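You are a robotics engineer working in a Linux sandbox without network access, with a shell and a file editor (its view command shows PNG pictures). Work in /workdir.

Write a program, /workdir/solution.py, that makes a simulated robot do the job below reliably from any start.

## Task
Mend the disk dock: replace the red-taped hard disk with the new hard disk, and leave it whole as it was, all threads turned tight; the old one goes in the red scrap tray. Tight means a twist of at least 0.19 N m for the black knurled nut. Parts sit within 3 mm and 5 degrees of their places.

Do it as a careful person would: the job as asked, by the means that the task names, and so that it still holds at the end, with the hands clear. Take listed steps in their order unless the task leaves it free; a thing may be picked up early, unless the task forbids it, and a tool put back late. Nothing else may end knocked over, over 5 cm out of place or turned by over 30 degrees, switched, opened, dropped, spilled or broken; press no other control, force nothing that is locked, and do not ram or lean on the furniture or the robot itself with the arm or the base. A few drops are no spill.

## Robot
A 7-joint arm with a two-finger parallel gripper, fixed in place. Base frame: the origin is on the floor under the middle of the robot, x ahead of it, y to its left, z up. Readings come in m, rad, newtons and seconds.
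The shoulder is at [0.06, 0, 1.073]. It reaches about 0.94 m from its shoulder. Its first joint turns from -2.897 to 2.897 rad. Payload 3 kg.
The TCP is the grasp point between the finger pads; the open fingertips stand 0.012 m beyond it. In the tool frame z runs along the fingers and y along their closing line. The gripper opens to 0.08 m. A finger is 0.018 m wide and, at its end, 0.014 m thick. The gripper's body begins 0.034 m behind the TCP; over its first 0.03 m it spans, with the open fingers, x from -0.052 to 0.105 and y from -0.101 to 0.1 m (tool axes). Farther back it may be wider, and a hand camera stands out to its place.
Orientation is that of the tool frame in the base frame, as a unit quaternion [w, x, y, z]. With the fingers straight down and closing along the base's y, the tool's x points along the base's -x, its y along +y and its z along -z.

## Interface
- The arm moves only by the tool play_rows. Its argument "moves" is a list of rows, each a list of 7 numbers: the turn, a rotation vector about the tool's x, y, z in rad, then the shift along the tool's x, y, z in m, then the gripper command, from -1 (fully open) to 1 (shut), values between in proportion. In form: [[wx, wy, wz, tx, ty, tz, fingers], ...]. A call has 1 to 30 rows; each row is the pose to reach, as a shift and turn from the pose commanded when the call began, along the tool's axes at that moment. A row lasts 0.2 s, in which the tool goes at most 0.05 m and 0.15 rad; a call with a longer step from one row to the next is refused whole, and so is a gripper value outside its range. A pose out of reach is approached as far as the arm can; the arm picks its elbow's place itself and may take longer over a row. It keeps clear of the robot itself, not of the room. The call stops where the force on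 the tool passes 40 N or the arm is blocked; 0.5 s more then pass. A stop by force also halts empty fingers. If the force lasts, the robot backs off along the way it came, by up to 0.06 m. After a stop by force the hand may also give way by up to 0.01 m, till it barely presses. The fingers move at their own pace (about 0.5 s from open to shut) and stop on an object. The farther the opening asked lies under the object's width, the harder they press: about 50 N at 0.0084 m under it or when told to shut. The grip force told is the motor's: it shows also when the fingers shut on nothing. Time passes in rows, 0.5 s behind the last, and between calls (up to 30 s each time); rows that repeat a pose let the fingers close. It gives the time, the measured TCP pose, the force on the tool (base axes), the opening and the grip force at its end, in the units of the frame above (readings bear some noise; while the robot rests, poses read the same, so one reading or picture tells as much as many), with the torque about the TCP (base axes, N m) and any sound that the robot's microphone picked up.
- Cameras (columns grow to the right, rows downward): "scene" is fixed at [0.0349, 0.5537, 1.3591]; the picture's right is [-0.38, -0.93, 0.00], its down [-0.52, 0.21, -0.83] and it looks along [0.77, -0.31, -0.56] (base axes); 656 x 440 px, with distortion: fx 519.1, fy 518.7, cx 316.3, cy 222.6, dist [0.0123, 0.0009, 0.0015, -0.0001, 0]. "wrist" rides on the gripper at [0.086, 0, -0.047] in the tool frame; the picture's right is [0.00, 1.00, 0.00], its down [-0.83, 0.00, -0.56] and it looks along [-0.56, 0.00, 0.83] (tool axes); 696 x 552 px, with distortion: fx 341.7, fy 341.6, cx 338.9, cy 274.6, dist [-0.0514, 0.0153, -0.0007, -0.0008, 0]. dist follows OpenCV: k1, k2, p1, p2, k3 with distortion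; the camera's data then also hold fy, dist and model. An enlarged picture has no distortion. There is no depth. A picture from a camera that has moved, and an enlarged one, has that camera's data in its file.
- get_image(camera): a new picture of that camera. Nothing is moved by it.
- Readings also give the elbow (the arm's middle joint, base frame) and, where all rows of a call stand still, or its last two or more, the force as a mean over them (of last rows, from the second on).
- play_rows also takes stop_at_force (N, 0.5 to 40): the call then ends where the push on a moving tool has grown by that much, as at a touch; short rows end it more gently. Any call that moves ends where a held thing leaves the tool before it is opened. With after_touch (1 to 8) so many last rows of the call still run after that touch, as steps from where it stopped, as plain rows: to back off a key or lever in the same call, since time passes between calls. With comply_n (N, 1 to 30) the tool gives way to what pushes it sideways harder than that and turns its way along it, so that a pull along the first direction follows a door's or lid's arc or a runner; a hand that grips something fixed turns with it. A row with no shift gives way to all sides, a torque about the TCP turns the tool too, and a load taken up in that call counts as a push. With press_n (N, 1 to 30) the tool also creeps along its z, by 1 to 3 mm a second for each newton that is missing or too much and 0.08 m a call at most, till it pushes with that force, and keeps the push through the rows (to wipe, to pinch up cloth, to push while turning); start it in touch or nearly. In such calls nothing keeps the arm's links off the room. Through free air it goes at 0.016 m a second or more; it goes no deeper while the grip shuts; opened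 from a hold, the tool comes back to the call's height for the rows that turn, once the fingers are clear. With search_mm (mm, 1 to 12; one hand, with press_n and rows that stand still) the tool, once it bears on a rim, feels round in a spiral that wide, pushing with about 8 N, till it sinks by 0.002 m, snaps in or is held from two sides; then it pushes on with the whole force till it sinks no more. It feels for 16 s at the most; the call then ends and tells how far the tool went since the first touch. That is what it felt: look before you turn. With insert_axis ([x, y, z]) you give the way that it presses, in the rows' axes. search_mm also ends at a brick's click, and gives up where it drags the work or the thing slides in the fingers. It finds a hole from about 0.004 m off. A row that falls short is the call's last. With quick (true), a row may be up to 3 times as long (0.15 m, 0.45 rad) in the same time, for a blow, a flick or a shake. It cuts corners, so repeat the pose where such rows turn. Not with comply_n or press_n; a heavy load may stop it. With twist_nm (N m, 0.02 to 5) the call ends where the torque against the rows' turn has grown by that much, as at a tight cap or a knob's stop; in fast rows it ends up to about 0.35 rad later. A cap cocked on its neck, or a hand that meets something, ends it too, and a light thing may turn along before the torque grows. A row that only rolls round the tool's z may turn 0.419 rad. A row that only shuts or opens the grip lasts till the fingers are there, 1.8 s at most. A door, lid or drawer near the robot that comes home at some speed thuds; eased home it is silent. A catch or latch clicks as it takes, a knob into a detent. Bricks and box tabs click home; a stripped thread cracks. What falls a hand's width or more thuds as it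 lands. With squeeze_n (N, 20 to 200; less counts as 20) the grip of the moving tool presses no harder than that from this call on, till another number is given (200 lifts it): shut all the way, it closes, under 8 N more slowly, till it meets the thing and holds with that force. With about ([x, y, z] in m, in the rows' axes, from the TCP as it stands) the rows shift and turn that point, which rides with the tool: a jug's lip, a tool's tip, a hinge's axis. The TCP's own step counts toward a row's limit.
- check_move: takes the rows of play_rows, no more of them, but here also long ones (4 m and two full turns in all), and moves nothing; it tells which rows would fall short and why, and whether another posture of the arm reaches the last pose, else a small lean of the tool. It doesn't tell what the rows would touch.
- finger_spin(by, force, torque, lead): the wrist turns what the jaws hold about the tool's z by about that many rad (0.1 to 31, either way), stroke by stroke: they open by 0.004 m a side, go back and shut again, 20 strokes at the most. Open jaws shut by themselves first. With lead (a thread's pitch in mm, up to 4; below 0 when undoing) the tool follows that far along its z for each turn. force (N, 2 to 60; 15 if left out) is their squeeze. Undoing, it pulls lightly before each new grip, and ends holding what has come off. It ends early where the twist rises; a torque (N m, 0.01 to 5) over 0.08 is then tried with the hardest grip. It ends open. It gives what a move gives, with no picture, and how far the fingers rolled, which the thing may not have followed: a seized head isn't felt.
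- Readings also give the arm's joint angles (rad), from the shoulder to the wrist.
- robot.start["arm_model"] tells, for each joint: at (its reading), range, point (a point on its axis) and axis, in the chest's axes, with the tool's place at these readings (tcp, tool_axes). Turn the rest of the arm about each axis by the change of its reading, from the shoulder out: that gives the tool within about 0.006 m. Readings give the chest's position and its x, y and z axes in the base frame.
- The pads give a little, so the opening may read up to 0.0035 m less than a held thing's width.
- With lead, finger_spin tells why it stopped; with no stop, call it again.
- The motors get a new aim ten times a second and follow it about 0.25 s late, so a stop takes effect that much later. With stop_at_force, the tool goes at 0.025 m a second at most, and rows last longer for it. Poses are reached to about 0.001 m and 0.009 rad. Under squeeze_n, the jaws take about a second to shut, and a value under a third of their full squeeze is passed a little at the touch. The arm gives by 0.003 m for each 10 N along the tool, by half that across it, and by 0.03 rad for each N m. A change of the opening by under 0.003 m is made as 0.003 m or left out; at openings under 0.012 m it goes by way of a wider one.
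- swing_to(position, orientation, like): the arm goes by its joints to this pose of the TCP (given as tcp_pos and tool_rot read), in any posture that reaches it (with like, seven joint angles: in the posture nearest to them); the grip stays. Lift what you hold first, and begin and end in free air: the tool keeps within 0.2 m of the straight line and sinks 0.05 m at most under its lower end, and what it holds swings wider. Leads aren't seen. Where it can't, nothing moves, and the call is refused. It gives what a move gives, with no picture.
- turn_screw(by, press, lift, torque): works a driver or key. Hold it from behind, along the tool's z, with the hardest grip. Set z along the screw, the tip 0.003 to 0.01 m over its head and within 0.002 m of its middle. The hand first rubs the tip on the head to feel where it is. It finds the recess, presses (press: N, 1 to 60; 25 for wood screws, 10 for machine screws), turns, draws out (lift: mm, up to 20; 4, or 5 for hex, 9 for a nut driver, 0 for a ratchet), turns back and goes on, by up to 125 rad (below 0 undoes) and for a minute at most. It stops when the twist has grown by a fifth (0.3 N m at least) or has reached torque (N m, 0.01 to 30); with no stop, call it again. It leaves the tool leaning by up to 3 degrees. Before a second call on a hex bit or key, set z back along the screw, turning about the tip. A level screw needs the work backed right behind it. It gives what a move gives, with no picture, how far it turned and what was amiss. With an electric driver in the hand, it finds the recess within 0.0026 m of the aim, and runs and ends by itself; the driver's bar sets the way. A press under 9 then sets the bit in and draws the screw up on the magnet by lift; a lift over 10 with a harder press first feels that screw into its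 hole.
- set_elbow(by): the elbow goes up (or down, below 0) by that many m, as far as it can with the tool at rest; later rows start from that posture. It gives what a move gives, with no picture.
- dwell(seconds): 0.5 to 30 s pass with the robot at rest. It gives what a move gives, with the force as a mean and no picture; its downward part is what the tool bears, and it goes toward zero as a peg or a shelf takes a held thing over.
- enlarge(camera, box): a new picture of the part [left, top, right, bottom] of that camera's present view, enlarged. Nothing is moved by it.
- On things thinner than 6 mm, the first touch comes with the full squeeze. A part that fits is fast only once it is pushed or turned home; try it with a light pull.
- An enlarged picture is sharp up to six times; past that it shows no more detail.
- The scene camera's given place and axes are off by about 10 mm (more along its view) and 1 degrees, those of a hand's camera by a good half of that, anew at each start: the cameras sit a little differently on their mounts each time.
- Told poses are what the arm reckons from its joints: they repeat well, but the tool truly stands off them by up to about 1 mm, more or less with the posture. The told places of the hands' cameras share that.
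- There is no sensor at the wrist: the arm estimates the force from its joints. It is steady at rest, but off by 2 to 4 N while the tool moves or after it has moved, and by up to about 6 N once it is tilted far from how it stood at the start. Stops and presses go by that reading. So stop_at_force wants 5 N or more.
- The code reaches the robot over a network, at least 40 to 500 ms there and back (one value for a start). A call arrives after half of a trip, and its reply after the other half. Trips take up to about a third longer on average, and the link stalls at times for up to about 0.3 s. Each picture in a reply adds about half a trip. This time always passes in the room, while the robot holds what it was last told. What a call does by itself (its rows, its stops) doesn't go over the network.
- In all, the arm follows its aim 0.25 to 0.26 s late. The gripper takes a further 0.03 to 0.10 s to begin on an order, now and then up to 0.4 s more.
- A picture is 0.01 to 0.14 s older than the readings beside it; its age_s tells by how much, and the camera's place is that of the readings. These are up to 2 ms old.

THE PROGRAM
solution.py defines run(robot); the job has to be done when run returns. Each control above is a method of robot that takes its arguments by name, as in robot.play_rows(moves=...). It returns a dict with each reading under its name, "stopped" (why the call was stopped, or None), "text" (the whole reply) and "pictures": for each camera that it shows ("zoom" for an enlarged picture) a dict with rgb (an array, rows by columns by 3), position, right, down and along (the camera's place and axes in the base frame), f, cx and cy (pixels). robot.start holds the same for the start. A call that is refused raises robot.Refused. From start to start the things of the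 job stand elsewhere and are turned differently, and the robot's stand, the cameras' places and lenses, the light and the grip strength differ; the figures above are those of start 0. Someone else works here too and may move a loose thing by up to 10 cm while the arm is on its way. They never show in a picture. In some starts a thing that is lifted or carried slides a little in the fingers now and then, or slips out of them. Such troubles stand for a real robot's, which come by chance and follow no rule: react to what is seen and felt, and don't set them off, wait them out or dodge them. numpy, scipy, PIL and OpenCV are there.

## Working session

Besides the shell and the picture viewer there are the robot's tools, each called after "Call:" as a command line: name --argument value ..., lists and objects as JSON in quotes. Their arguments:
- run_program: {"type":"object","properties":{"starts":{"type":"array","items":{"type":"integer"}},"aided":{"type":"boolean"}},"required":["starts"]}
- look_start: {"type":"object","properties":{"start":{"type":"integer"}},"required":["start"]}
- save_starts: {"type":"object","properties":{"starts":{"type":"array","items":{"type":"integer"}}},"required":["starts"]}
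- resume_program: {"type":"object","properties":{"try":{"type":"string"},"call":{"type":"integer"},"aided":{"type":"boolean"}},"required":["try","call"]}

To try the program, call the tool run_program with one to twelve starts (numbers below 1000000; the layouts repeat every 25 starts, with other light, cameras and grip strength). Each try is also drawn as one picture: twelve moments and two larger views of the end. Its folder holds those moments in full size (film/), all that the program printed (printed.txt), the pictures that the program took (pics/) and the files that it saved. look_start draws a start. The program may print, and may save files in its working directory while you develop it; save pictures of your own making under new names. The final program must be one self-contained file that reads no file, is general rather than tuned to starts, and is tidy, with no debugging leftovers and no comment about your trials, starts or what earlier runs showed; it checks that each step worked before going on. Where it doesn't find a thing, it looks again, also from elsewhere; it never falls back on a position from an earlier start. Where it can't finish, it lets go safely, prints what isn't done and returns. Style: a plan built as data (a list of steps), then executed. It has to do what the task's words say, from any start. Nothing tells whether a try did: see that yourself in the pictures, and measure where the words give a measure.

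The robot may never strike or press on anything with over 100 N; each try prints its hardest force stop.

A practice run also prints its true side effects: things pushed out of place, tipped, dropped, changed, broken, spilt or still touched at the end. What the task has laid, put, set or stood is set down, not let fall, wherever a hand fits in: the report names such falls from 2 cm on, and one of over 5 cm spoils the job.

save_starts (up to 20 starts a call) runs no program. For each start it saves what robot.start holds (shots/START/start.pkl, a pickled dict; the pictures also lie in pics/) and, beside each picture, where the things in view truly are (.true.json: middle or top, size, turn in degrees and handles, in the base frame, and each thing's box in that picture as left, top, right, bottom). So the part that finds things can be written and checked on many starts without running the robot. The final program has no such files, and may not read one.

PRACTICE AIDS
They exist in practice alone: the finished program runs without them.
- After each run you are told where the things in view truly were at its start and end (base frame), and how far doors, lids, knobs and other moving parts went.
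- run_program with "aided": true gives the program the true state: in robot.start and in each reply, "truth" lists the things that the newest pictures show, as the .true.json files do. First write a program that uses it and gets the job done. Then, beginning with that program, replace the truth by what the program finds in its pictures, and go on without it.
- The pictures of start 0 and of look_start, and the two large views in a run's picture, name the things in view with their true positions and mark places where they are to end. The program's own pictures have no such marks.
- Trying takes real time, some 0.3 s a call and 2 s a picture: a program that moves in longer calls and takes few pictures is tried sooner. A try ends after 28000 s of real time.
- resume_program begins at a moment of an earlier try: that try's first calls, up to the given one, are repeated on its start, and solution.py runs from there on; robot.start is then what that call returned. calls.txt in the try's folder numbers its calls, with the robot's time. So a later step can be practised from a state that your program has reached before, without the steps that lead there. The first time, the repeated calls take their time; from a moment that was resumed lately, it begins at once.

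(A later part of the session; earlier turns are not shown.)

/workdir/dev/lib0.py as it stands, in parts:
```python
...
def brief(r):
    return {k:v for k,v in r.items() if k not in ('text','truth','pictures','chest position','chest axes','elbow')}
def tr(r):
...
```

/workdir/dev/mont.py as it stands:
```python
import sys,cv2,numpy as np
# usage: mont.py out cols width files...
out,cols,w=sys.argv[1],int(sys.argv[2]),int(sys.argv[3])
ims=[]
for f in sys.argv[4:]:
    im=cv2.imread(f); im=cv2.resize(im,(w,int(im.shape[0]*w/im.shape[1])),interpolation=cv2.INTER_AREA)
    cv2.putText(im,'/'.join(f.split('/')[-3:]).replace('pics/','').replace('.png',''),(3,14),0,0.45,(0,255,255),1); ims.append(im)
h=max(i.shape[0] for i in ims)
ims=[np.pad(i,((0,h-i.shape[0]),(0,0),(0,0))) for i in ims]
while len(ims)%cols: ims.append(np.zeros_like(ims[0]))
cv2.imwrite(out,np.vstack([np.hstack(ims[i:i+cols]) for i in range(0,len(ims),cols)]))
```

Call:
resume_program --try "007_start0" --call 130 --aided true

```text
start 0: the program ran to its end; ended at 422 s after 62 calls; force stops 1, the hardest at 40 N; side effects: none; picture: runs/008_start0/film.png
truly, at the start (base frame, m): disk dock middle [0.737, 0.29, 0.807], turned -98.0 degrees; blue hold-down bar middle [0.737, 0.29, 0.861], turned -98.0 degrees; hard disk middle [0.746, 0.356, 0.804], turned -98.0 degrees; hard disk middle [0.804, 0.087, 0.796], turned -75.0 degrees; hard disk middle [0.734, 0.263, 0.804], turned -98.0 degrees; hard disk middle [0.728, 0.225, 0.804], turned -98.0 degrees; black knurled nut middle [0.737, 0.29, 0.876], turned -98.0 degrees; red-taped hard disk middle [0.741, 0.318, 0.804], turned -98.0 degrees; red scrap tray top [0.575, 0.452, 0.744], turned -45.0 degrees
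truly, at the end (base frame, m): disk dock middle [0.721, 0.287, 0.807], turned -91.0 degrees; blue hold-down bar middle [0.739, 0.289, 0.868], turned -92.0 degrees; hard disk middle [0.722, 0.353, 0.804], turned -91.0 degrees; hard disk middle [0.722, 0.315, 0.804], turned -91.0 degrees; hard disk middle [0.721, 0.259, 0.804], turned -91.0 degrees; hard disk middle [0.72, 0.221, 0.804], turned -91.0 degrees; black knurled nut middle [0.757, 0.413, 0.749], turned 92.0 degrees; red-taped hard disk middle [0.574, 0.453, 0.751], turned 45.0 degrees; red scrap tray top [0.575, 0.452, 0.744], turned -45.0 degrees; disk holder middle [0.804, 0.087, 0.756], turned -75.0 degrees; red scrap tray middle [0.575, 0.452, 0.755], turned -45.0 degrees; leaflet middle [0.971, 0.52, 0.873], turned -62.0 degrees
0.805] -98.0 0
push [0.7405, 0.3179, 0.8737] [0.7, 1.0, -0.7] [0.04, 0.0, 0.07] 0.0   
push [0.7403, 0.3176, 0.8727] [-0.3, 0.9, -1.0] [0.06, -0.09, 0.13] 0.0   
push [0.7402, 0.3177, 0.8717] [0.7, 0.9, -0.7] [0.1, 0.06, 0.16] 0.0   
push [0.7403, 0.3178, 0.8708] [-0.5, 0.8, -1.1] [0.04, -0.05, 0.19] 0.0   
push [0.7405, 0.3176, 0.8695] [-1.5, 0.5, -0.4] [0.12, -0.2, 0.18] 0.0   
push [0.7403, 0.3176, 0.8687] [-1.0, 1.2, -0.8] [0.02, -0.12, 0.2] 0.0   
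push [0.7405, 0.3176, 0.8682] [-0.6, 1.1, 0.6] [-0.02, -0.17, 0.16] 0.0   
push [0.7407, 0.3175, 0.8679] [-0.4, 1.0, 2.0] [-0.01, -0.19, 0.15] 0.0   
push [0.7409, 0.3176, 0.8679] [0.2, 0.5, 3.8] [0.0, -0.11, 0.13] 0.0   
push [0.7411, 0.3177, 0.8678] [-0.3, 0.6, 5.0] [-0.03, -0.07, 0.16] 0.0   
push [0.7409, 0.3183, 0.8679] [0.1, 0.0, 6.1] [-0.03, -0.11, 0.11] 0.0   
push [0.7413, 0.3181, 0.8679] [-1.0, 1.2, 7.9] [-0.11, -0.07, 0.07] 0.0   
push [0.7413, 0.3187, 0.8678] [-1.8, 0.6, 9.4] [-0.11, -0.2, 0.04] 0.0   
push [0.7415, 0.3188, 0.8678] [-2.7, 1.0, 10.7] [-0.1, -0.12, 0.02] 0.0   
      T hard disk [0.741, 0.319, 0.805] -98.0 0
bar [0.5139, 0.3168, 0.7548] [1.1, 1.5, -0.8] [-0.21, 0.16, -0.01] 0.0278   
      T blue hold-down bar [0.737, 0.29, 0.882] -98.0 0
bar on [0.7371, 0.2903, 0.893] [0.2, 1.9, -0.5] [-0.1, 0.0, -0.14] 0.0278 stopped in row 1: the force on the tool changed by as much as was asked; the commanded pos  
      T blue hold-down bar [0.737, 0.29, 0.881] -98.0 0
      T blue hold-down bar [0.739, 0.289, 0.868] -92.0 40
[ 0.  0. 10.] 1 0 [-0.2 -0.3 -0.4] [ 0.  2. -4.]
[0. 0. 5.] 1 0 [-0.3 -0.1 -0.4] [ 0.  2. -4.]
[0. 0. 5.] 1 0 [-0.3 -0.1 -0.3] [ 0.  2. -4.]
[0. 0. 0.] 1 5 [-0.2 -0.1 -0.3] [ 0.  2. -4.]
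[0. 0. 0.] 1 10 [-0.2 -0.1 -0.3] [ 0.  2. -4.]
[0.5 0.  0. ] 1 0 [ 0.2  0.2 -0.7] [ 0.  2. -4.]
[0.5 0.  0. ] 1 0 [-0.3  0.1 -0.6] [ 0.  2. -4.]
[0.5 0.  0. ] 1 0 [ 0.3 -0.5 -0.5] [-0. -2. -4.]
[-0.5  0.   0. ] 1 0 [-0.7  0.1 -0.9] [ 0.  2. -4.]
[-0.5  0.   0. ] 1 0 [ 0.   0.2 -0.8] [ 0.  2. -4.]
[-0.5  0.   0. ] 1 0 [ 0.5  0.2 -0.8] [ 0.  2. -4.]
[0.  0.5 0. ] 1 0 [ 0.5 -0.3 -0.8] [ 0.  2. -4.]
[0.  0.5 0. ] 1 0 [ 0.6  0.2 -0.5] [ 0.  2. -4.]
[0.  0.5 0. ] 1 0 [ 0.5 -0.3 -0.6] [ 0.  2. -4.]
[  0.   0. -20.] 4 0 [ 0.6 -0.4 -0.8] [ 0.  2. -4.]
[ 0.  0. 10.] 4 0 [ 0.5 -0.6 -0.1] [ 0.  2. -4.]
[ 0.  0. 10.] 4 0 [ 0.3 -0.5 -0.5] [ 0.  2. -4.]
[  0.   0. -20.] 4 0 [ 0.8 -0.3 -0.3] [ 0.  2. -4.]
[ 0.  0. 10.] 10 0 [ 0.4  0.2 -0.6] [ 0.  2. -4.]
[ 0.  0. 10.] 10 0 [ 0.2 -0.3 -0.4] [ 0.  2. -4.]
```

```bash
cd /workdir; head -16 runs/008_start0/printed.txt | cut -c1-200
```

```text
open [0.7396, 0.3202, 0.8652] [0.1, 4.8, 0.2] [-0.25, -0.08, -0.02] 0.0185   
      T hard disk [0.741, 0.318, 0.805] -98.0 0
push [0.7405, 0.3179, 0.8737] [0.7, 1.0, -0.7] [0.04, 0.0, 0.07] 0.0   
push [0.7403, 0.3176, 0.8727] [-0.3, 0.9, -1.0] [0.06, -0.09, 0.13] 0.0   
push [0.7402, 0.3177, 0.8717] [0.7, 0.9, -0.7] [0.1, 0.06, 0.16] 0.0   
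push [0.7403, 0.3178, 0.8708] [-0.5, 0.8, -1.1] [0.04, -0.05, 0.19] 0.0   
push [0.7405, 0.3176, 0.8695] [-1.5, 0.5, -0.4] [0.12, -0.2, 0.18] 0.0   
push [0.7403, 0.3176, 0.8687] [-1.0, 1.2, -0.8] [0.02, -0.12, 0.2] 0.0   
push [0.7405, 0.3176, 0.8682] [-0.6, 1.1, 0.6] [-0.02, -0.17, 0.16] 0.0   
push [0.7407, 0.3175, 0.8679] [-0.4, 1.0, 2.0] [-0.01, -0.19, 0.15] 0.0   
push [0.7409, 0.3176, 0.8679] [0.2, 0.5, 3.8] [0.0, -0.11, 0.13] 0.0   
push [0.7411, 0.3177, 0.8678] [-0.3, 0.6, 5.0] [-0.03, -0.07, 0.16] 0.0   
push [0.7409, 0.3183, 0.8679] [0.1, 0.0, 6.1] [-0.03, -0.11, 0.11] 0.0   
push [0.7413, 0.3181, 0.8679] [-1.0, 1.2, 7.9] [-0.11, -0.07, 0.07] 0.0   
push [0.7413, 0.3187, 0.8678] [-1.8, 0.6, 9.4] [-0.11, -0.2, 0.04] 0.0   
push [0.7415, 0.3188, 0.8678] [-2.7, 1.0, 10.7] [-0.1, -0.12, 0.02] 0.0   
```

```bash
cd /workdir; P=runs/008_start0; sed -n '152,174p' $P/calls.txt | tr '\n' ';'; ls $P/film | tr '\n' ' '; ls $P/pics/*.png | xargs -n1 basename | tr '\n' ' '; python3 dev/mont.py dev/m.jpg 4 450 $(ls $P/pics/*.png | tail -7 | head -6) $(ls $P/film/*.png | sed -n '5p;6p')
```

```text
152 366.5 s play_rows;153 366.8 s get_image;154 371.3 s play_rows;155 372.9 s play_rows;156 373.1 s get_image;157 374.2 s play_rows;158 375.2 s play_rows;159 376.2 s play_rows;160 377.8 s play_rows;161 379.6 s play_rows;162 381.8 s play_rows;163 382.8 s play_rows;164 383.8 s play_rows;165 384.8 s play_rows;166 385.1 s get_image;167 386.6 s play_rows;168 386.9 s get_image;169 388.4 s play_rows;170 389.3 s play_rows;171 392.5 s play_rows;172 392.8 s get_image;173 393.9 s play_rows;174 394.9 s play_rows;00_262s.png 01_278s.png 02_294s.png 03_294s.png 04_310s.png 05_327s.png 06_344s.png 07_363s.png 08_382s.png 09_382s.png 10_403s.png 11_422s.png 152_wrist.png 156_wrist.png 158_wrist.png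 176_wrist.png 179_wrist.png 190_wrist.png 192_wrist.png 196_wrist.png 
```

View /workdir/dev/m.jpg

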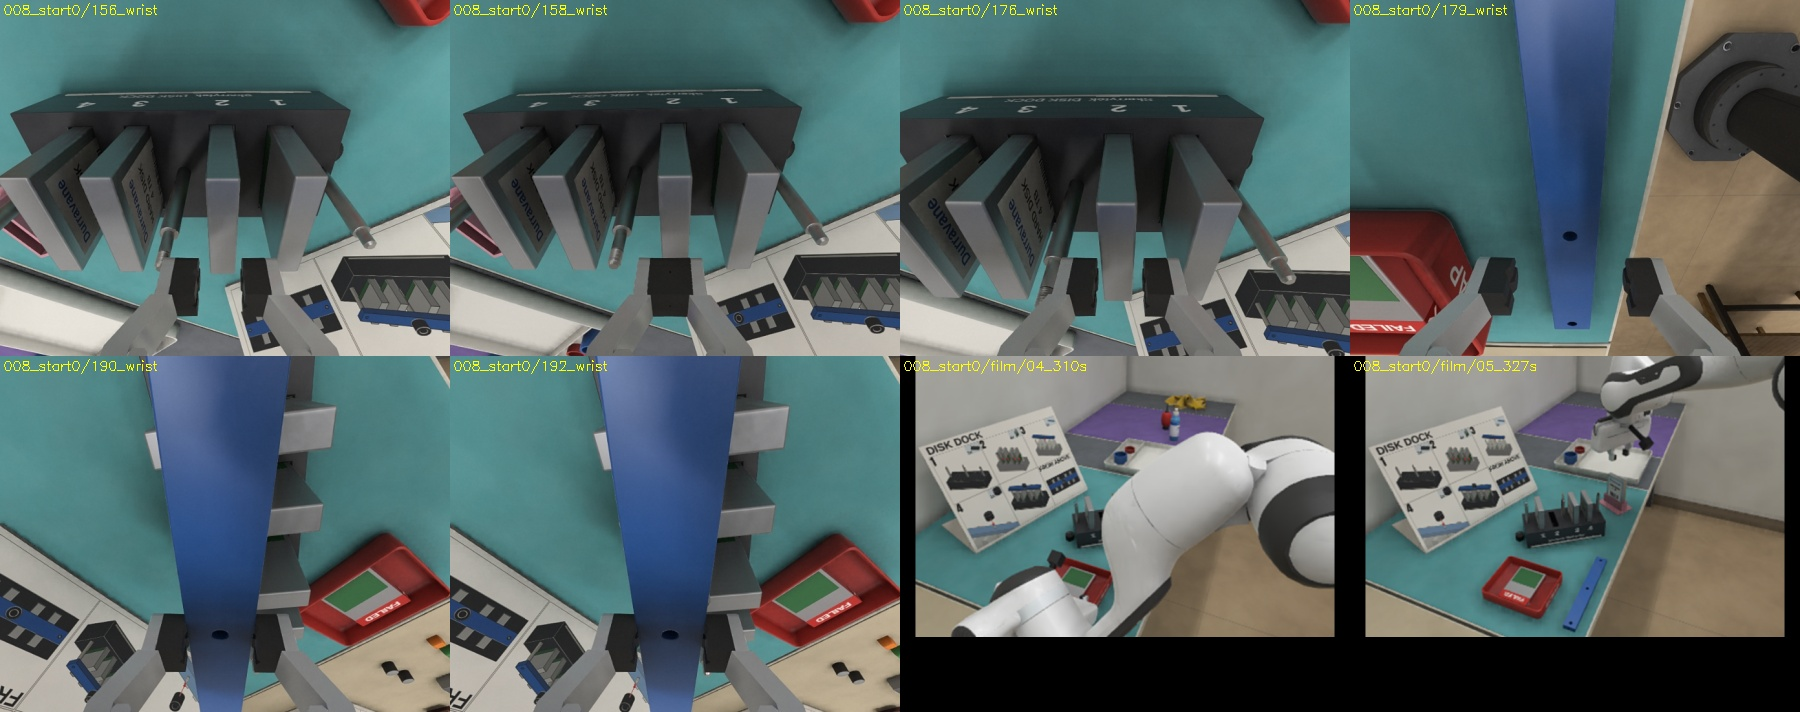

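```bash
cd /workdir
cat > dev/p1_geometry.py <<'E'
"""Mend the disk dock: swap the red-taped hard disk for the new one and close the dock again.

Things are found by their colour and then measured by fitting the edges of their known shapes to
pictures of the hand camera, whose mount is calibrated on the dock first. The job itself is the
list PLAN at the end of this file.
"""
from collections import namedtuple

import cv2
import numpy as np
from scipy import ndimage
from scipy.spatial.transform import Rotation

# ---------------------------------------------------------------------------------------------
# Poses (4 x 4 matrices)
# ---------------------------------------------------------------------------------------------


def shift(x=0.0, y=0.0, z=0.0):
    pose = np.eye(4)
    pose[:3, 3] = x, y, z
    return pose


def turn(x=0.0, y=0.0, z=0.0):
    pose = np.eye(4)
    pose[:3, :3] = cv2.Rodrigues(np.array([x, y, z], float))[0]
    return pose


def nudge(six):
    """The pose of a shift (first three numbers) and a rotation vector (last three)."""
    return shift(*six[:3]) @ turn(*six[3:])


def upright(x, y, z, yaw):
    return shift(x, y, z) @ turn(z=yaw)


def inverse(pose):
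    back = np.eye(4)
    back[:3, :3] = pose[:3, :3].T
    back[:3, 3] = -pose[:3, :3].T @ pose[:3, 3]
    return back


def apply(pose, points):
    return np.asarray(points, float) @ pose[:3, :3].T + pose[:3, 3]


def rotvec(pose):
    return Rotation.from_matrix(pose[:3, :3]).as_rotvec()


def yaw_of(pose):
    return np.arctan2(pose[1, 0], pose[0, 0])


def tilt_of(pose):
    return np.arccos(np.clip(pose[2, 2], -1, 1))


def wrap(angle):
    return (angle + np.pi) % (2 * np.pi) - np.pi


def apart(a, b):
    """Distance and angle between two poses."""
    return np.linalg.norm(a[:3, 3] - b[:3, 3]), np.linalg.norm(rotvec(inverse(a) @ b))


def unit(vectors):
    return vectors / np.maximum(np.linalg.norm(vectors, axis=-1, keepdims=True), 1e-12)


def grid(xs, ys, zs):
    return np.stack(np.meshgrid(xs, ys, zs, indexing="ij"), -1).reshape(-1, 3)


# ---------------------------------------------------------------------------------------------
# Shapes: lists of solids that tell their visible edges, what they hide and how far away they are
# ---------------------------------------------------------------------------------------------


class Box:
    def __init__(self, low, high, fillet=0.0, edged=True):
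        low, high = np.array(low, float), np.array(high, float)
        self.middle, self.half = (low + high) / 2, np.abs(high - low) / 2
        self.fillet, self.edged = fillet, edged

    def edges(self, eye, spacing):
        """Yields the points along each edge that faces the eye, and the edge's direction."""
        if not self.edged:
            return
        core, axes, seen_from = self.half - self.fillet, np.eye(3), eye - self.middle
        for along, a, b in ((0, 1, 2), (1, 2, 0), (2, 0, 1)):
            count = int(np.clip(2 * core[along] / spacing, 3, 40))
            run = np.outer((np.arange(count) + 1) / (count + 1) * 2 - 1, axes[along] * core[along])
            for side_a, side_b in ((1, 1), (1, -1), (-1, 1), (-1, -1)):
                faces = int(side_a * seen_from[a] > self.half[a]) + int(side_b * seen_from[b] > self.half[b])
                if faces == 0:
                    continue
                corner = side_a * core[a] * axes[a] + side_b * core[b] * axes[b]
                out = unit(side_a * axes[a] + side_b * axes[b])
                if faces == 1:
                    grazing = unit(np.cross(axes[along], corner - seen_from))
                    out = grazing * np.sign(grazing @ out)
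                yield self.middle + corner + self.fillet * out + run, np.tile(axes[along], (count, 1))

    def hides(self, eye, points, grow):
        rays = points - eye
        rays = np.where(np.abs(rays) < 1e-9, 1e-9, rays)
        half = self.half + grow - 0.3 * self.fillet
        one, two = (self.middle - half - eye) / rays, (self.middle + half - eye) / rays
        enter, leave = np.minimum(one, two).max(1), np.maximum(one, two).min(1)
        return (enter < leave) & (enter < 1) & (leave > 0)

    def distance(self, points):
        over = np.abs(points - self.middle) - self.half
        return np.linalg.norm(np.maximum(over, 0), axis=1) + np.minimum(over.max(1), 0)

    def skin(self, spacing):
        """Points all over the surface."""
        points = grid(*(np.linspace(-h, h, int(np.ceil(2 * h / spacing)) + 1) for h in self.half))
        return self.middle + points[(np.abs(points) > self.half - 1e-9).any(1)]


def ring(x, y, z, radius, spacing):
    """Points on a level circle, with their outward and their tangent directions."""
    angles = np.linspace(0, 2 * np.pi, int(np.clip(2 * np.pi * radius / spacing, 16, 48)), endpoint=False)
    out = np.column_stack([np.cos(angles), np.sin(angles), np.zeros_like(angles)])
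    return np.array([x, y, z]) + radius * out, out, np.cross([0, 0, 1], out)


class Rod(Box):
    """An upright cylinder."""

    def __init__(self, x, radius, foot, top):
        super().__init__((x - radius, -radius, foot), (x + radius, radius, top))

    def edges(self, eye, spacing):
        radius, seen_from = self.half[0], eye - self.middle
        for end in (-1, 1):
            points, out, along = ring(*self.middle[:2], self.middle[2] + end * self.half[2], radius, spacing)
            seen = (out @ seen_from > radius) | (end * seen_from[2] > self.half[2])
            yield points[seen], along[seen]
        away = np.hypot(*seen_from[:2])
        if away > 1.2 * radius:
            count = int(np.clip(2 * self.half[2] / spacing, 3, 20))
            run = np.outer((np.arange(count) + 1) / (count + 1) * 2 - 1, [0, 0, self.half[2]])
            for side in (-1, 1):
                angle = np.arctan2(seen_from[1], seen_from[0]) + side * np.arccos(radius / away)
                flank = self.middle + radius * np.array([np.cos(angle), np.sin(angle), 0])
                yield flank + run, np.tile([0.0, 0.0, 1.0], (count, 1))

    def hides(self, eye, points, grow):
        start, rays = eye - self.middle, points - eye
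        rise = np.where(np.abs(rays[:, 2]) < 1e-9, 1e-9, rays[:, 2])
        one, two = (-self.half[2] - grow - start[2]) / rise, (self.half[2] + grow - start[2]) / rise
        enter, leave = np.maximum(np.minimum(one, two), 0), np.minimum(np.maximum(one, two), 1)
        nearest = np.clip(-(rays[:, :2] @ start[:2]) / ((rays[:, :2] ** 2).sum(1) + 1e-12), enter, leave)
        miss = np.linalg.norm(start[:2] + nearest[:, None] * rays[:, :2], axis=1)
        return (enter < leave) & (miss < self.half[0] + grow)


class Hole(Box):
    """An upright round hole: only its two rims count."""

    def __init__(self, x, radius, foot, top):
        super().__init__((x - radius, -radius, foot), (x + radius, radius, top))

    def edges(self, eye, spacing):
        end = np.sign(eye[2] - self.middle[2])
        points, _, along = ring(*self.middle[:2], self.middle[2] + end * self.half[2], self.half[0], spacing)
        yield points, along

    def hides(self, eye, points, grow):
        return np.zeros(len(points), bool)


Thing = namedtuple("Thing", "shape pose")

# The nut, the bar and a disk have their origin in their middle; a disk's green board faces its +x.
# The dock, the holder and the tray have theirs on the bench; the dock's x runs along the bar.
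NUT_HALF = np.array([0.012, 0.012, 0.009])
BAR_HALF = np.array([0.11, 0.014, 0.006])
DISK_HALF = np.array([0.0075, 0.035, 0.05])
SLOTS = (-0.066, -0.028, 0.028, 0.066)
PINS = (-0.1, 0.1)
SLOT_MOUTH, STUD_TOP = 0.06, 0.135
DISK_SEAT, BAR_SEAT, NUT_SEAT = 0.064, 0.121, 0.136
HOLDER_SEAT, TRAY_FLOOR = 0.056, 0.004


def disk_at(x, z):
    return Box((x, 0, z) - DISK_HALF, (x, 0, z) + DISK_HALF, fillet=0.001)


def bar_at(z):
    holes = [Hole(x, 0.0034, z - BAR_HALF[2], z + BAR_HALF[2]) for x in (0.0, *PINS)]
    return [Box((0, 0, z) - BAR_HALF, (0, 0, z) + BAR_HALF)] + holes


def nut_at(z):
    return Rod(0, NUT_HALF[0], z - NUT_HALF[2], z + NUT_HALF[2])


NUT, BAR, DISK = [nut_at(0)], bar_at(0), [disk_at(0, 0)]
DOCK = ([Box((-0.11, -0.046, 0), (0.11, 0.046, SLOT_MOUTH)), Rod(0, 0.003, 0.115, STUD_TOP)]
        + [Rod(x, 0.005, SLOT_MOUTH, 0.115) for x in (0.0, *PINS)]
        + [Rod(x, 0.003, 0.115, 0.123) for x in PINS])
WHOLE_DOCK = DOCK + [disk_at(x, DISK_SEAT) for x in SLOTS] + bar_at(BAR_SEAT) + [nut_at(NUT_SEAT)]
HOLDER = [Box((-0.032, -0.048, 0), (0.032, 0.048, 0.004)), Box((-0.013, -0.04, 0.004), (0.013, 0.04, 0.033))]
FULL_HOLDER = HOLDER + [disk_at(0, HOLDER_SEAT)]
TRAY = [Box((-0.0625, -0.075, 0), (0.0625, 0.075, 0.03))]


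def fingers(gap):
    """Both fingers in the tool's frame: the tips, and in two steps their flaring roots."""
    steps = ((0.009, 0.014, -0.009, 0.012), (0.010, 0.021, -0.019, -0.009), (0.011, 0.028, -0.04, -0.019))
    return [Box((-x, side * gap / 2, back), (x, side * (gap / 2 + thick), front), edged=False)
            for side in (-1, 1) for x, thick, back, front in steps]


E
cat > dev/p2_vision.py <<'E'
# ---------------------------------------------------------------------------------------------
# Pictures, and fitting shapes to them
# ---------------------------------------------------------------------------------------------


class View:
    """One picture, with the camera's told pose and the correction of its mount."""

    def __init__(self, picture, mount=np.eye(4), in_front=()):
        self.rgb = np.ascontiguousarray(picture["rgb"], dtype=np.uint8)
        self.smooth = cv2.GaussianBlur(self.rgb.astype(np.float32), (0, 0), 0.7)
        self.told = shift(*picture["position"])
        axes = np.column_stack([picture["right"], picture["down"], picture["along"]])
        self.told[:3, :3] = Rotation.from_matrix(axes).as_matrix()
        self.focal = np.array([picture["f"], picture.get("fy", picture["f"])])
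        self.centre = np.array([picture["cx"], picture["cy"]])
        self.dist = np.array(picture.get("dist", np.zeros(5)), float)
        self.mount, self.in_front = mount, list(in_front)

    @property
    def camera(self):
        return self.told @ self.mount

    def lens(self, points):
        """Pixels of points that are given in the camera's frame."""
        k1, k2, p1, p2, k3 = self.dist
        x, y = np.clip(points[:, :2] / np.maximum(points[:, 2:], 1e-4), -3, 3).T
        r2 = x * x + y * y
        gain = 1 + r2 * (k1 + r2 * (k2 + r2 * k3))
        bent = np.column_stack([x * gain + 2 * p1 * x * y + p2 * (r2 + 2 * x * x),
                                y * gain + 2 * p2 * x * y + p1 * (r2 + 2 * y * y)])
        return bent * self.focal + self.centre

    def project(self, points):
        return self.lens(apply(inverse(self.camera), points))

    def on_level(self, pixels, z):
        """Where the rays of these pixels meet the height z."""
        matrix = np.array([[self.focal[0], 0, self.centre[0]], [0, self.focal[1], self.centre[1]], [0, 0, 1]])
        flat = cv2.undistortPoints(np.asarray(pixels, float).reshape(-1, 1, 2), matrix, self.dist)[:, 0]
        rays = np.column_stack([flat, np.ones(len(flat))]) @ self.camera[:3, :3].T
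        eye = self.camera[:3, 3]
        return eye + rays * ((z - eye[2]) / np.minimum(rays[:, 2], -1e-3))[:, None]

    def framed(self, pixels, margin=3):
        return ((pixels > margin) & (pixels < np.array(self.rgb.shape[1::-1]) - 1 - margin)).all(1)

    def sees(self, points, things=(), grow=0.001):
        """Which points lie in the picture, hidden neither by the hand nor by these things."""
        seen = self.framed(self.project(points))
        for shape, pose in self.in_front + list(things):
            back = inverse(pose)
            eye, local = apply(back, self.camera[:3, 3]), apply(back, points)
            for solid in shape:
                seen &= ~solid.hides(eye, local, grow)
        return seen

    def outline(self, shape, pose, others=()):
        """Visible edge points of a shape (in its own frame), their pixels and normals in the picture."""
        eye = apply(inverse(pose), self.camera[:3, 3])
        spacing = 7 * np.linalg.norm(eye - shape[0].middle) / self.focal[0]
        points, along = (np.vstack(part) for part in
                         zip(*(edge for solid in shape for edge in solid.edges(eye, spacing))))
        seen = self.sees(apply(pose, points), others)
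        for solid in shape:
            seen &= ~solid.hides(eye, points, -0.0002)
        points, along = points[seen], along[seen]
        pixels = self.project(apply(pose, points))
        tangent = unit(self.project(apply(pose, points + 1e-4 * along)) - pixels)
        return points, pixels, tangent[:, ::-1] * (1, -1)

    def edge_offsets(self, pixels, normals, reach):
        """How far along each normal the likeliest edge lies, and how distinct it is (0 to 1)."""
        steps = np.arange(-np.ceil(reach) - 1, np.ceil(reach) + 1.1, 0.5)
        profile = 0
        for aside in (-1.5, 0, 1.5):
            at = (pixels + aside * normals[:, ::-1] * (1, -1))[:, None] + steps[:, None] * normals[:, None]
            profile = profile + cv2.remap(self.smooth, at.astype(np.float32), None, cv2.INTER_CUBIC,
                                          borderMode=cv2.BORDER_REPLICATE) / 3
        slope, steps = np.linalg.norm(profile[:, 2:] - profile[:, :-2], axis=2), steps[2:-2]
        before, here, after = slope[:, :-2], slope[:, 1:-1], slope[:, 2:]
        merit = np.sqrt(here) * ((here >= before) & (here > after)) * np.exp(-(steps / reach) ** 2)
        best = np.arange(len(pixels)), merit.argmax(1)
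        bend = np.minimum(before[best] - 2 * here[best] + after[best], -1e-6)
        offsets = steps[best[1]] + 0.25 * np.clip((before[best] - after[best]) / bend, -1, 1)
        return offsets, np.clip((here[best] - 2.5) / 8, 0, 1) * (merit[best] > 0)

    def match(self, shape, pose, reach, others=()):
        """Pairs the edge points of a shape with edges in the picture."""
        points, pixels, normals = self.outline(shape, pose, others)
        if len(points) == 0:
            return Match(self, points, normals, np.zeros(0), np.zeros(0))
        offsets, weights = self.edge_offsets(pixels, normals, reach)
        return Match(self, points, normals, (pixels * normals).sum(1) + offsets, weights)


class Match(namedtuple("Match", "view points normals targets weights")):
    def misses(self, camera, pose):
        pixels = self.view.lens(apply(inverse(camera) @ pose, self.points))
        return (pixels * self.normals).sum(1) - self.targets


def robust_steps(misses, weights, values, spread, scale):
    """Gauss-Newton steps that discount outliers; spread is how far each value may stray from zero."""
    for _ in range(4):
        now = misses(values)
        slopes = np.column_stack([(misses(values + 1e-6 * step) - now) / 1e-6 for step in np.eye(len(values))])
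        trusted = slopes.T * (weights / (1 + (now / scale) ** 2) ** 2)
        values = values - np.linalg.solve(trusted @ slopes + np.diag(spread ** -2.0),
                                          trusted @ now + values / spread ** 2)
    return values


def agreement(misses, weights):
    """The share of the edge points that lie on a distinct edge of the picture."""
    return float(((np.abs(misses) < 1.2) & (weights > 0.1)).sum() / max(len(misses), 20))


ON_BENCH = np.array([0.02, 0.02, 1e-5, 1e-5, 1e-5, 0.3])
WIDE, NARROW = (16, 12, 8, 5, 3, 2, 2), (6, 4, 3, 2, 2)


def fit(views, shape, guess, spread=ON_BENCH, reaches=WIDE, others=()):
    """The pose near the guess at which the shape's edges fit the pictures, and how well they do."""
    values, quality = np.zeros(6), 0.0
    for reach in reaches:
        matches = [view.match(shape, guess @ nudge(values), reach, others) for view in views]
        weights = np.concatenate([match.weights for match in matches])

        def misses(trial):
            return np.concatenate([match.misses(match.view.camera, guess @ nudge(trial)) for match in matches])

        values = robust_steps(misses, weights, values, spread, reach / 2)
        quality = agreement(misses(values), weights)
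    return guess @ nudge(values), quality


def fit_mount(views, shape, guesses):
    """The correction of the camera's mount, and the pose of a thing seen in views from many sides."""
    free = np.array([0.02, 0.02, 0.01, 0.02, 0.02, 0.1])
    poses = [fit([view], shape, guess, free)[0] for view, guess in zip(views, guesses)]
    spread = np.array([0.006, 0.006, 0.006, 0.012, 0.012, 0.012, 0.05, 0.05, 0.02, 1e-5, 1e-5, 0.3])
    values, start = np.zeros(12), guesses[0]
    for reach, scale in ((2, 30), (5, 3), (3, 1.5), (2, 1)):
        matches = [view.match(shape, pose, reach) for view, pose in zip(views, poses)]
        weights = np.concatenate([match.weights for match in matches])

        def misses(trial):
            mount, pose = nudge(trial[:6]), start @ nudge(trial[6:])
            return np.concatenate([match.misses(match.view.told @ mount, pose) for match in matches])

        values = robust_steps(misses, weights, values, spread, scale)
        poses = [start @ nudge(values[6:])] * len(views)
        for view in views:
            view.mount = nudge(values[:6])
    return nudge(values[:6]), poses[0], agreement(misses(values), weights)


E
cat > dev/tools.py <<'E'
import json,glob,sys,pickle
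import numpy as np, cv2
np.set_printoptions(precision=4,suppress=True,linewidth=170)
for _f in sorted(glob.glob('/workdir/dev/p[0-9]_*.py')): exec(compile(open(_f).read(),_f,'exec'))
def loadpic(f):
    d=json.load(open(f.replace('.png','.json'))); d['rgb']=cv2.imread(f)[:,:,::-1]; return d
CAM=shift(0.086,0,-0.047); CAM[:3,:3]=np.column_stack([[0,1,0],[-0.8273,0,-0.5618],[-0.5618,0,0.8273]])
def loadview(f,mount=np.eye(4),gap=0.08):
    v=View(loadpic(f),mount); v.tool=v.told@inverse(CAM); v.in_front=[Thing(fingers(gap),v.tool)]; return v
def overlay(v,things,k=2,crop=None,gain=1.0):
    im=cv2.resize(np.clip(v.rgb[:,:,::-1]*gain,0,255).astype(np.uint8),None,fx=k,fy=k,interpolation=cv2.INTER_CUBIC); allp=[]
    for shape,pose in things:
        pts,px,n=v.outline(shape,pose)
        if not len(px): continue
        o,w=v.edge_offsets(px,n,2); allp.append(px)
        for p,oo,ww in zip(px,o,w):
            cv2.circle(im,tuple(int(round(x*16)) for x in (p+0.5)*k-0.5),20,(0,255,0) if abs(oo)<1.2 and ww>0.1 else (255,0,255),-1,cv2.LINE_AA,4)
    if crop=='auto' and allp:
        p=np.vstack(allp); crop=[*np.maximum(p.min(0)-20,0),*(p.max(0)+20)]
    if crop is not None and crop!='auto': im=im[int(crop[1]*k):int(crop[3]*k),int(crop[0]*k):int(crop[2]*k)]
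    return im
def tile(ims,cols,out='/workdir/dev/m.jpg',size=None):
    if size: ims=[cv2.resize(i,None,fx=min(size[0]/i.shape[1],size[1]/i.shape[0]),fy=min(size[0]/i.shape[1],size[1]/i.shape[0]),interpolation=cv2.INTER_AREA) for i in ims]
    h=max(i.shape[0] for i in ims); w=max(i.shape[1] for i in ims)
    ims=[np.pad(i,((0,h-i.shape[0]),(0,w-i.shape[1]),(0,0))) for i in ims]
    while len(ims)%cols: ims.append(np.zeros_like(ims[0]))
    cv2.imwrite(out,np.vstack([np.hstack(ims[i:i+cols]) for i in range(0,len(ims),cols)]),[1,92])
def ps(p): return '[%.4f %.4f %.4f] yaw %.2f tilt %.2f'%(*p[:3,3],np.degrees(yaw_of(p)),np.degrees(tilt_of(p)))
E
cat > /tmp/t1.py <<'E'
exec(open('/workdir/dev/tools.py').read())
import time
fs=[f'runs/005_start0/pics/{n:03d}_wrist.png' for n in (2,5,7,10,12,15,17,19)]
vs=[loadview(f) for f in fs]
g=upright(0.737,0.29,0.74,np.radians(-98))
t=time.time(); m,p,q=fit_mount(vs,WHOLE_DOCK,[g]*len(vs)); print(time.time()-t)
print(m[:3,3],rotvec(m),ps(p),q)
for v in vs:
    pp,qq=fit([v],WHOLE_DOCK,p,np.array([.02,.02,.02,1e-5,1e-5,.3]),NARROW); print(ps(pp),qq)
pickle.dump((m,p),open('/tmp/m0.pkl','wb'))
v=loadview('runs/007_start0/pics/125_wrist.png',m)
v2=loadview('runs/004_start0/pics/017_wrist.png',m); h,q=fit([v2],FULL_HOLDER,upright(.804,.087,p[2,3],np.radians(-75))); print(ps(h),q)
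tile([overlay(vs[1],[(WHOLE_DOCK,p)],crop='auto',gain=1.4),overlay(vs[6],[(WHOLE_DOCK,p)],crop='auto',gain=1.4),overlay(v,[(DOCK+[disk_at(x,DISK_SEAT) for x in (-.066,.028,.066)],p)],crop='auto',gain=1.4),overlay(v2,[(FULL_HOLDER,h)],crop='auto',gain=1.4)],2,size=(950,640))
E
python3 /tmp/t1.py
```

```text
0.7877404689788818
[ 0.0007 -0.0012 -0.0005] [ 0.0055 -0.0112 -0.005 ] [0.7387 0.2918 0.7398] yaw -97.36 tilt 0.00 0.8286085825747724
[0.7386 0.2918 0.7397] yaw -97.33 tilt 0.00 0.8744769874476988
[0.7387 0.2917 0.7401] yaw -97.32 tilt 0.00 0.8919491525423728
[0.7387 0.2919 0.7393] yaw -97.42 tilt 0.00 0.8016759776536313
[0.7386 0.2916 0.7402] yaw -97.31 tilt 0.00 0.8523206751054853
[0.7387 0.2917 0.7400] yaw -97.44 tilt 0.00 0.8930041152263375
[0.7387 0.2918 0.7401] yaw -97.35 tilt 0.00 0.9038854805725971
[0.7389 0.2918 0.7396] yaw -97.40 tilt 0.00 0.7018181818181818
[0.7387 0.2918 0.7397] yaw -97.35 tilt 0.00 0.776536312849162
[0.8055 0.0881 0.7398] yaw -74.28 tilt 0.00 0.9253112033195021
```

View /workdir/dev/m.jpg

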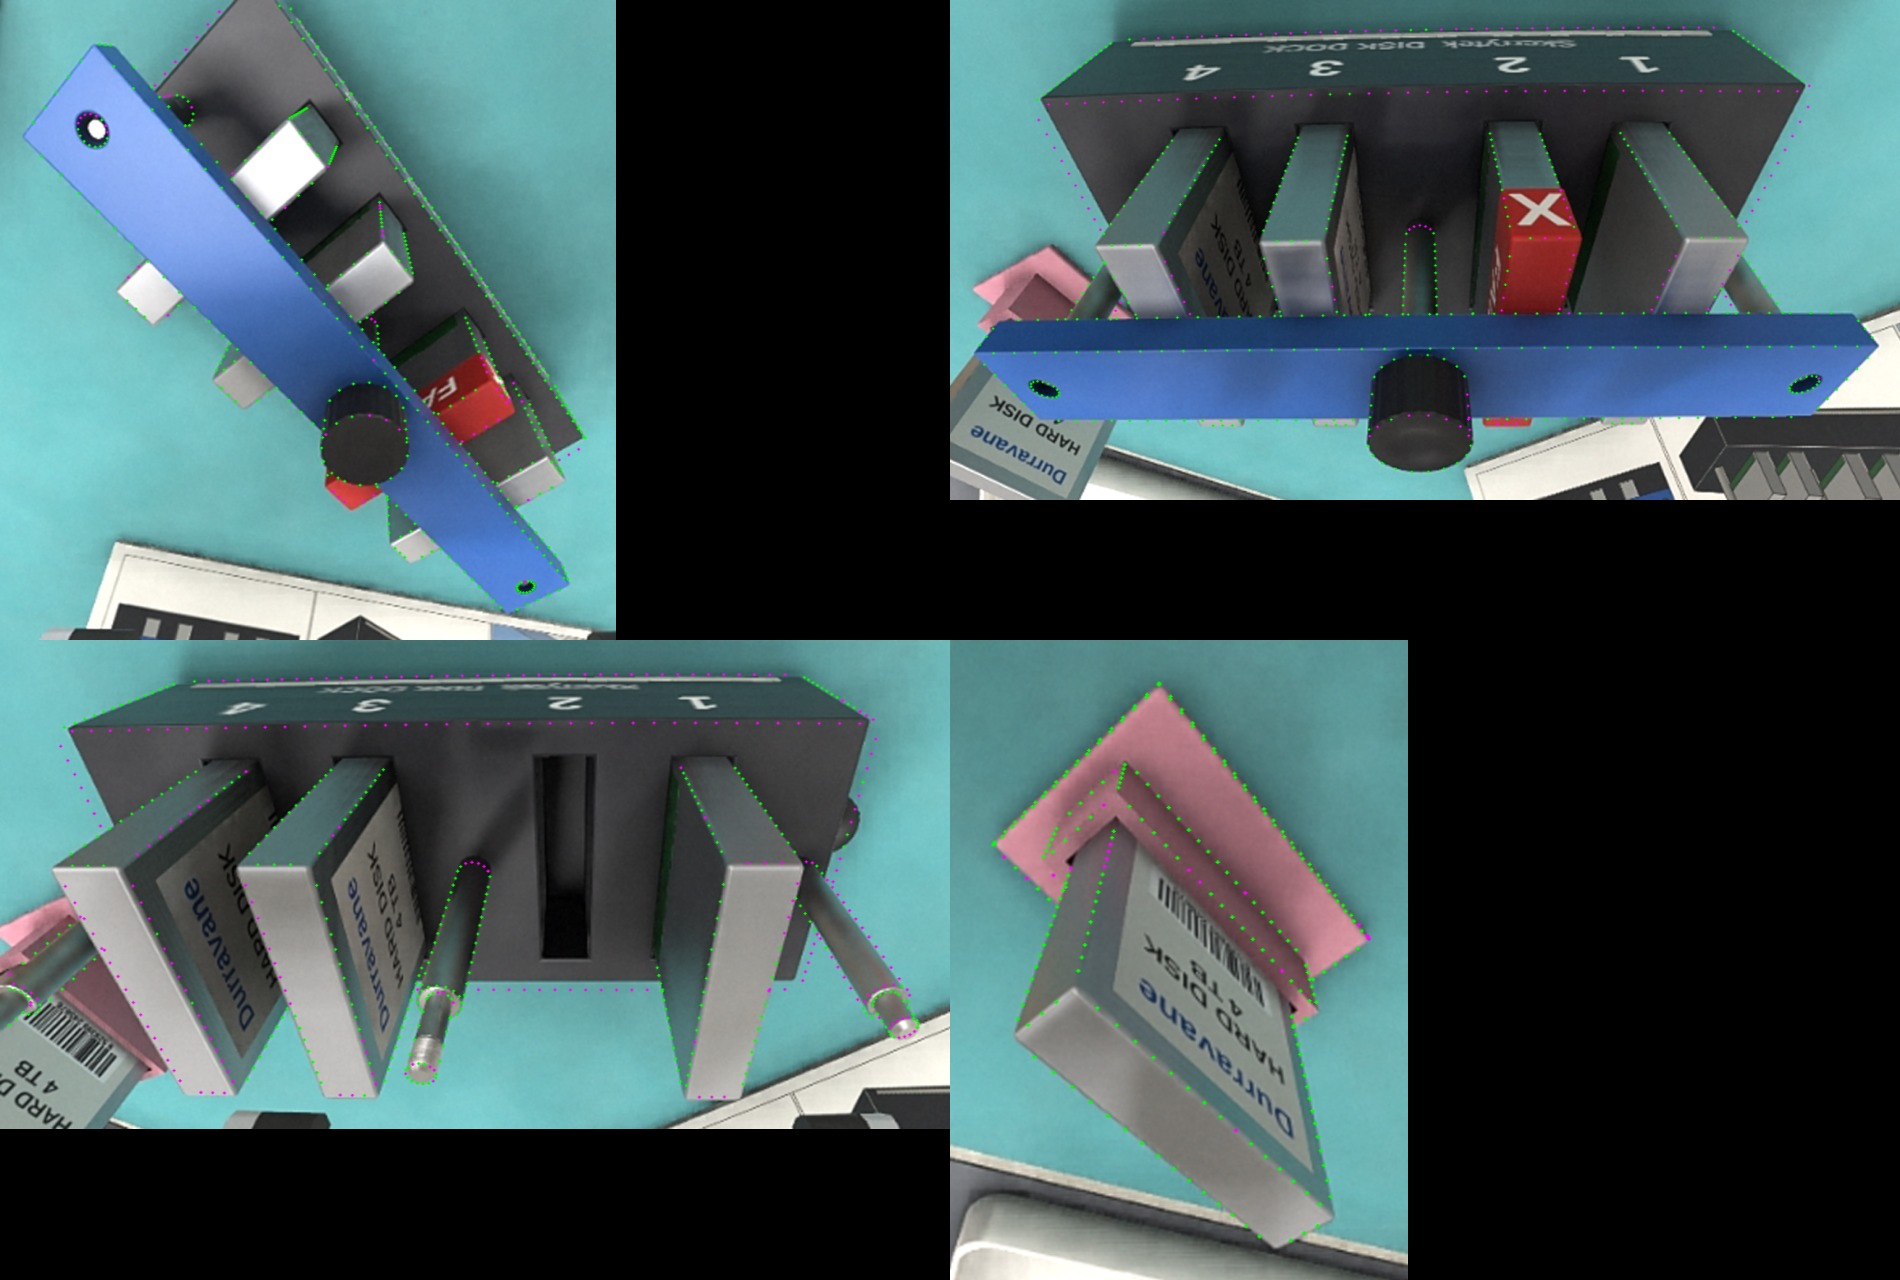

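```bash
cd /workdir; cat > /tmp/t2.py <<'E'
exec(open('/workdir/dev/tools.py').read())
import re
L=open('runs/005_start0/printed.txt').read().split('\n')[:8]
am=pickle.load(open('shots/0/start.pkl','rb'))['arm_model']
def fk(q):
    T=np.eye(4)
    for i in range(7):
        p=am['point'][i]; T=T@shift(*p)@turn(*(np.array(am['axis'][i])*(q[i]-am['at'][i])))@shift(*-np.array(p))
    T0=shift(*am['tcp']); T0[:3,:3]=np.array(am['tool_axes']).T
    return shift(0,0,1.073)@T@T0
for n,l in zip((2,5,7,10,12,15,17,19),L):
    v=loadview(f'runs/005_start0/pics/{n:03d}_wrist.png'); p=eval(re.search(r' p (\[.*?\])',l)[1]); q=eval(re.search(r' q (\[.*?\])',l)[1])
    f=fk(q); print((v.tool[:3,3]-p)*1000, np.degrees(yaw_of(v.tool)).round(1), (f[:3,3]-p)*1000, rotvec(inverse(f)@v.tool)*1000)
print('starts')
for s in range(12):
    d=pickle.load(open(f'shots/{s}/start.pkl','rb')); v=View(d['pictures']['wrist']); t=v.told@inverse(CAM)
    q=d['tool_rot']; T=np.eye(4); T[:3,:3]=Rotation.from_quat([*q[1:],q[0]]).as_matrix()
    print(s,(t[:3,3]-d['tcp_pos'])*1000,(np.array(d['arm_model']['tcp'])+[0,0,1.073]-d['tcp_pos'])*1000, rotvec(inverse(T)@t)*1000)
E
python3 /tmp/t2.py
```

```text
[ 1.6865  0.6663 -0.4892] 172.1 [ 0.2072 -0.0617  0.4241] [-2.7402 -1.543  -3.8362]
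[1.6305 1.2424 0.3191] -136.2 [ 0.0909 -0.1859  0.0423] [-0.568  -3.0421  1.3342]
[1.3521 1.3726 0.2947] -98.4 [ 0.4955 -0.6557  1.0752] [-0.7745 -2.3174  0.9826]
[ 1.3947  1.374  -0.2676] -144.9 [-0.2431 -0.1577 -0.0161] [-0.582  -2.3777 -2.9214]
[1.7311 0.3898 0.4073] 126.2 [-0.1589  0.5679 -0.058 ] [-0.9059 -1.2595 -3.9162]
[ 1.5648  0.8888 -0.1287] 172.0 [-0.3016 -0.4954 -0.295 ] [-2.7866 -1.1082 -0.3014]
[1.4577 1.2247 0.3435] 171.8 [-0.4528  0.5496  0.4061] [-1.7375 -1.8676 -1.462 ]
[1.6775 0.7669 0.1105] 172.3 [ 0.5731 -0.6877  0.1007] [-1.6928 -1.3708 -2.2902]
starts
0 [1.7303 1.1496 0.4353] [0.1 0.  0.1] [-0.9727 -2.7462 -0.3688]
1 [ 0.9358 -1.419   0.261 ] [-0.1 -0.1  0. ] [ 1.0923 -0.7211 -0.3756]
2 [-0.7964 -0.9627  0.1201] [ 0.1  0.1 -0. ] [ 1.9068  0.083  -0.7074]
3 [ 0.5319 -0.0799 -1.8461] [ 0.1 -0.2 -0. ] [-0.4497 -0.6384  0.0117]
4 [-0.2175  1.3933  0.0468] [ 0.  -0.1 -0.1] [0.2118 0.2796 0.2153]
5 [-0.2408  1.2788  0.304 ] [-0.1  0.1  0.1] [-1.9074  0.7795  0.1269]
6 [-0.3577 -1.3424  0.1729] [0.1 0.1 0. ] [ 0.7652 -0.86   -1.0877]
7 [0.2591 1.1496 0.404 ] [ 0.  -0.1 -0. ] [-1.1263 -1.2217  0.8765]
8 [1.7719 0.7404 0.244 ] [ 0.1  0.1 -0.1] [-0.9127  0.6383  1.1923]
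9 [ 0.4111 -1.6998  0.3158] [0. 0. 0.] [-0.6585 -0.1947  0.428 ]
10 [1.6553 0.898  0.2968] [-0.1  0.2  0. ] [-0.2257 -1.1379  0.146 ]
11 [-0.5131 -0.9917  0.0715] [0.1 0.  0. ] [0.2624 0.3191 0.9228]
```

```bash
cd /workdir
cat > /tmp/t3.py <<'E'
exec(open('/workdir/dev/tools.py').read())
m,p=pickle.load(open('/tmp/m0.pkl','rb'))
D=dict(bx=.11,by=.046,bz=.055,pr=.005,pin=.003,pintop=.122,px=.1,s1=.066,s2=.028,dz=.064,fil=.001,hr=.0034,hc=.0034,nr=.012,nz=.136,barz=.121,hb=.004,hx=.013,hy=.04,hz=.033,hd=.056,hbx=.032,hby=.048,f=0.,cx=0.,cy=0.,k1=0.)
names=list(D)
def shapes(d,kind):
    disk=lambda x,z: Box((x,0,z)-DISK_HALF,(x,0,z)+DISK_HALF,fillet=d['fil'])
    if kind=='H': return [Box((-d['hbx'],-d['hby'],0),(d['hbx'],d['hby'],d['hb'])),Box((-d['hx'],-d['hy'],d['hb']),(d['hx'],d['hy'],d['hz'])),disk(0,d['hd'])]
    s=[Box((-d['bx'],-d['by'],0),(d['bx'],d['by'],d['bz'])),Rod(0,.003,.115,.134)]+[Rod(x,d['pr'],d['bz'],.115) for x in (0,-d['px'],d['px'])]+[Rod(x,d['pin'],.115,d['pintop']) for x in (-d['px'],d['px'])]
    s+=[disk(x,d['dz']) for x in (-d['s1'],d['s2'],d['s1'])]
    if 'o' in kind: s+=[disk(-d['s2'],d['dz'])]
    z=d['barz']
    if 'b' in kind: s+=[Box((0,0,z)-BAR_HALF,(0,0,z)+BAR_HALF),Hole(0,d['hc'],z-.006,z+.006)]+[Hole(x,d['hr'],z-.006,z+.006) for x in (-d['px'],d['px'])]
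    if 'n' in kind: s+=[Rod(0,d['nr'],d['nz']-.009,d['nz']+.009)]
    return s
L=[(5,n,'obn',.08) for n in (2,5,7,10,12,15,17,19)]+[(4,10,'obn',.08),(6,60,'ob',.04),(6,62,'ob',.048),(7,86,'o',.045),(7,88,'o',.08),(7,90,'o',.08),(7,122,'',.08),(7,125,'',.08),(7,128,'',.08),(4,15,'H',.08),(4,17,'H',.08),(4,20,'H',.08),(7,86,'H',.045)]
vs=[(loadview(f'runs/00{r}_start0/pics/{n:03d}_wrist.png',m,g),k) for r,n,k,g in L]
h=upright(0.8055,0.0881,p[2,3],np.radians(-74.3))
x=np.zeros(13+len(D)); sp=np.r_[[.01]*13,[.003]*(len(D)-4),[1e-6 if len(sys.argv)<2 else 1]*4]
def unpack(x):
    d={k:D[k]+x[13+i] for i,k in enumerate(names)}
    for v,k in vs: v.mount=m@nudge(x[:6]); v.focal=np.array([341.7,341.6])*(1+d['f']); v.centre=np.array([338.9+d['cx']*341,274.6+d['cy']*341]); v.dist[0]=-.0514+d['k1']
    return d,p@upright(x[6],x[7],x[8],x[9]),h@upright(x[10],x[11],x[8],x[12])
def pts(x):
    d,pp,hh=unpack(x); out=[]
    for v,k in vs: out.append(v.outline(shapes(d,k),hh if k=='H' else pp)[1:])
    return out
for reach in (5,3,3,2,2,2):
    base=pts(x); r=[];w=[]
    for (v,k),(px,n) in zip(vs,base): o,ww=v.edge_offsets(px,n,reach); r.append(-o); w.append(ww)
    r=np.concatenate(r); w=np.concatenate(w); J=[]
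    for e in np.eye(len(x)):
        J.append(np.concatenate([((a[0]-b[0])*b[1]).sum(1)/1e-8 if len(a[0])==len(b[0]) else np.zeros(len(b[0])) for a,b in zip(pts(x+e*1e-8),base)]))
    J=np.array(J); J[np.abs(J)>1e5]=0; W=w/(1+(r/(reach/2))**2)**2
    x=x-np.linalg.solve((J*W)@J.T+np.diag(sp**-2.),(J*W)@r+x/sp**2); print(agreement(r,w),np.median(np.abs(r)))
d,pp,hh=unpack(x); print({k:round(float(v),5) for k,v in d.items()}); print(ps(pp),ps(hh),vs[0][0].mount[:3,3],rotvec(vs[0][0].mount))
if len(sys.argv)<2: pickle.dump((vs[0][0].mount,pp),open('/tmp/m1.pkl','wb'))
E
python3 /tmp/t3.py | tail -3;  python3 /tmp/t3.py f | tail -3
```

```text
Traceback (most recent call last):
  File "/tmp/t3.py", line 29, in <module>
    for (v,k),(px,n) in zip(vs,base): o,ww=v.edge_offsets(px,n,reach); r.append(-o); w.append(ww)
                                           ~~~~~~~~~~~~~~^^^^^^^^^^^^
  File "/workdir/dev/p2_vision.py", line 78, in edge_offsets
    profile = profile + cv2.remap(self.smooth, at.astype(np.float32), None, cv2.INTER_CUBIC,
                        ~~~~~~~~~^^^^^^^^^^^^^^^^^^^^^^^^^^^^^^^^^^^^^^^^^^^^^^^^^^^^^^^^^^^
cv2.error: OpenCV(4.12.0) /io/opencv/modules/imgproc/src/imgwarp.cpp:1703: error: (-215:Assertion failed) !_map1.empty() in function 'remap'

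Traceback (most recent call last):
  File "/tmp/t3.py", line 29, in <module>
    for (v,k),(px,n) in zip(vs,base): o,ww=v.edge_offsets(px,n,reach); r.append(-o); w.append(ww)
                                           ~~~~~~~~~~~~~~^^^^^^^^^^^^
  File "/workdir/dev/p2_vision.py", line 78, in edge_offsets
    profile = profile + cv2.remap(self.smooth, at.astype(np.float32), None, cv2.INTER_CUBIC,
                        ~~~~~~~~~^^^^^^^^^^^^^^^^^^^^^^^^^^^^^^^^^^^^^^^^^^^^^^^^^^^^^^^^^^^
cv2.error: OpenCV(4.12.0) /io/opencv/modules/imgproc/src/imgwarp.cpp:1703: error: (-215:Assertion failed) !_map1.empty() in function 'remap'
```

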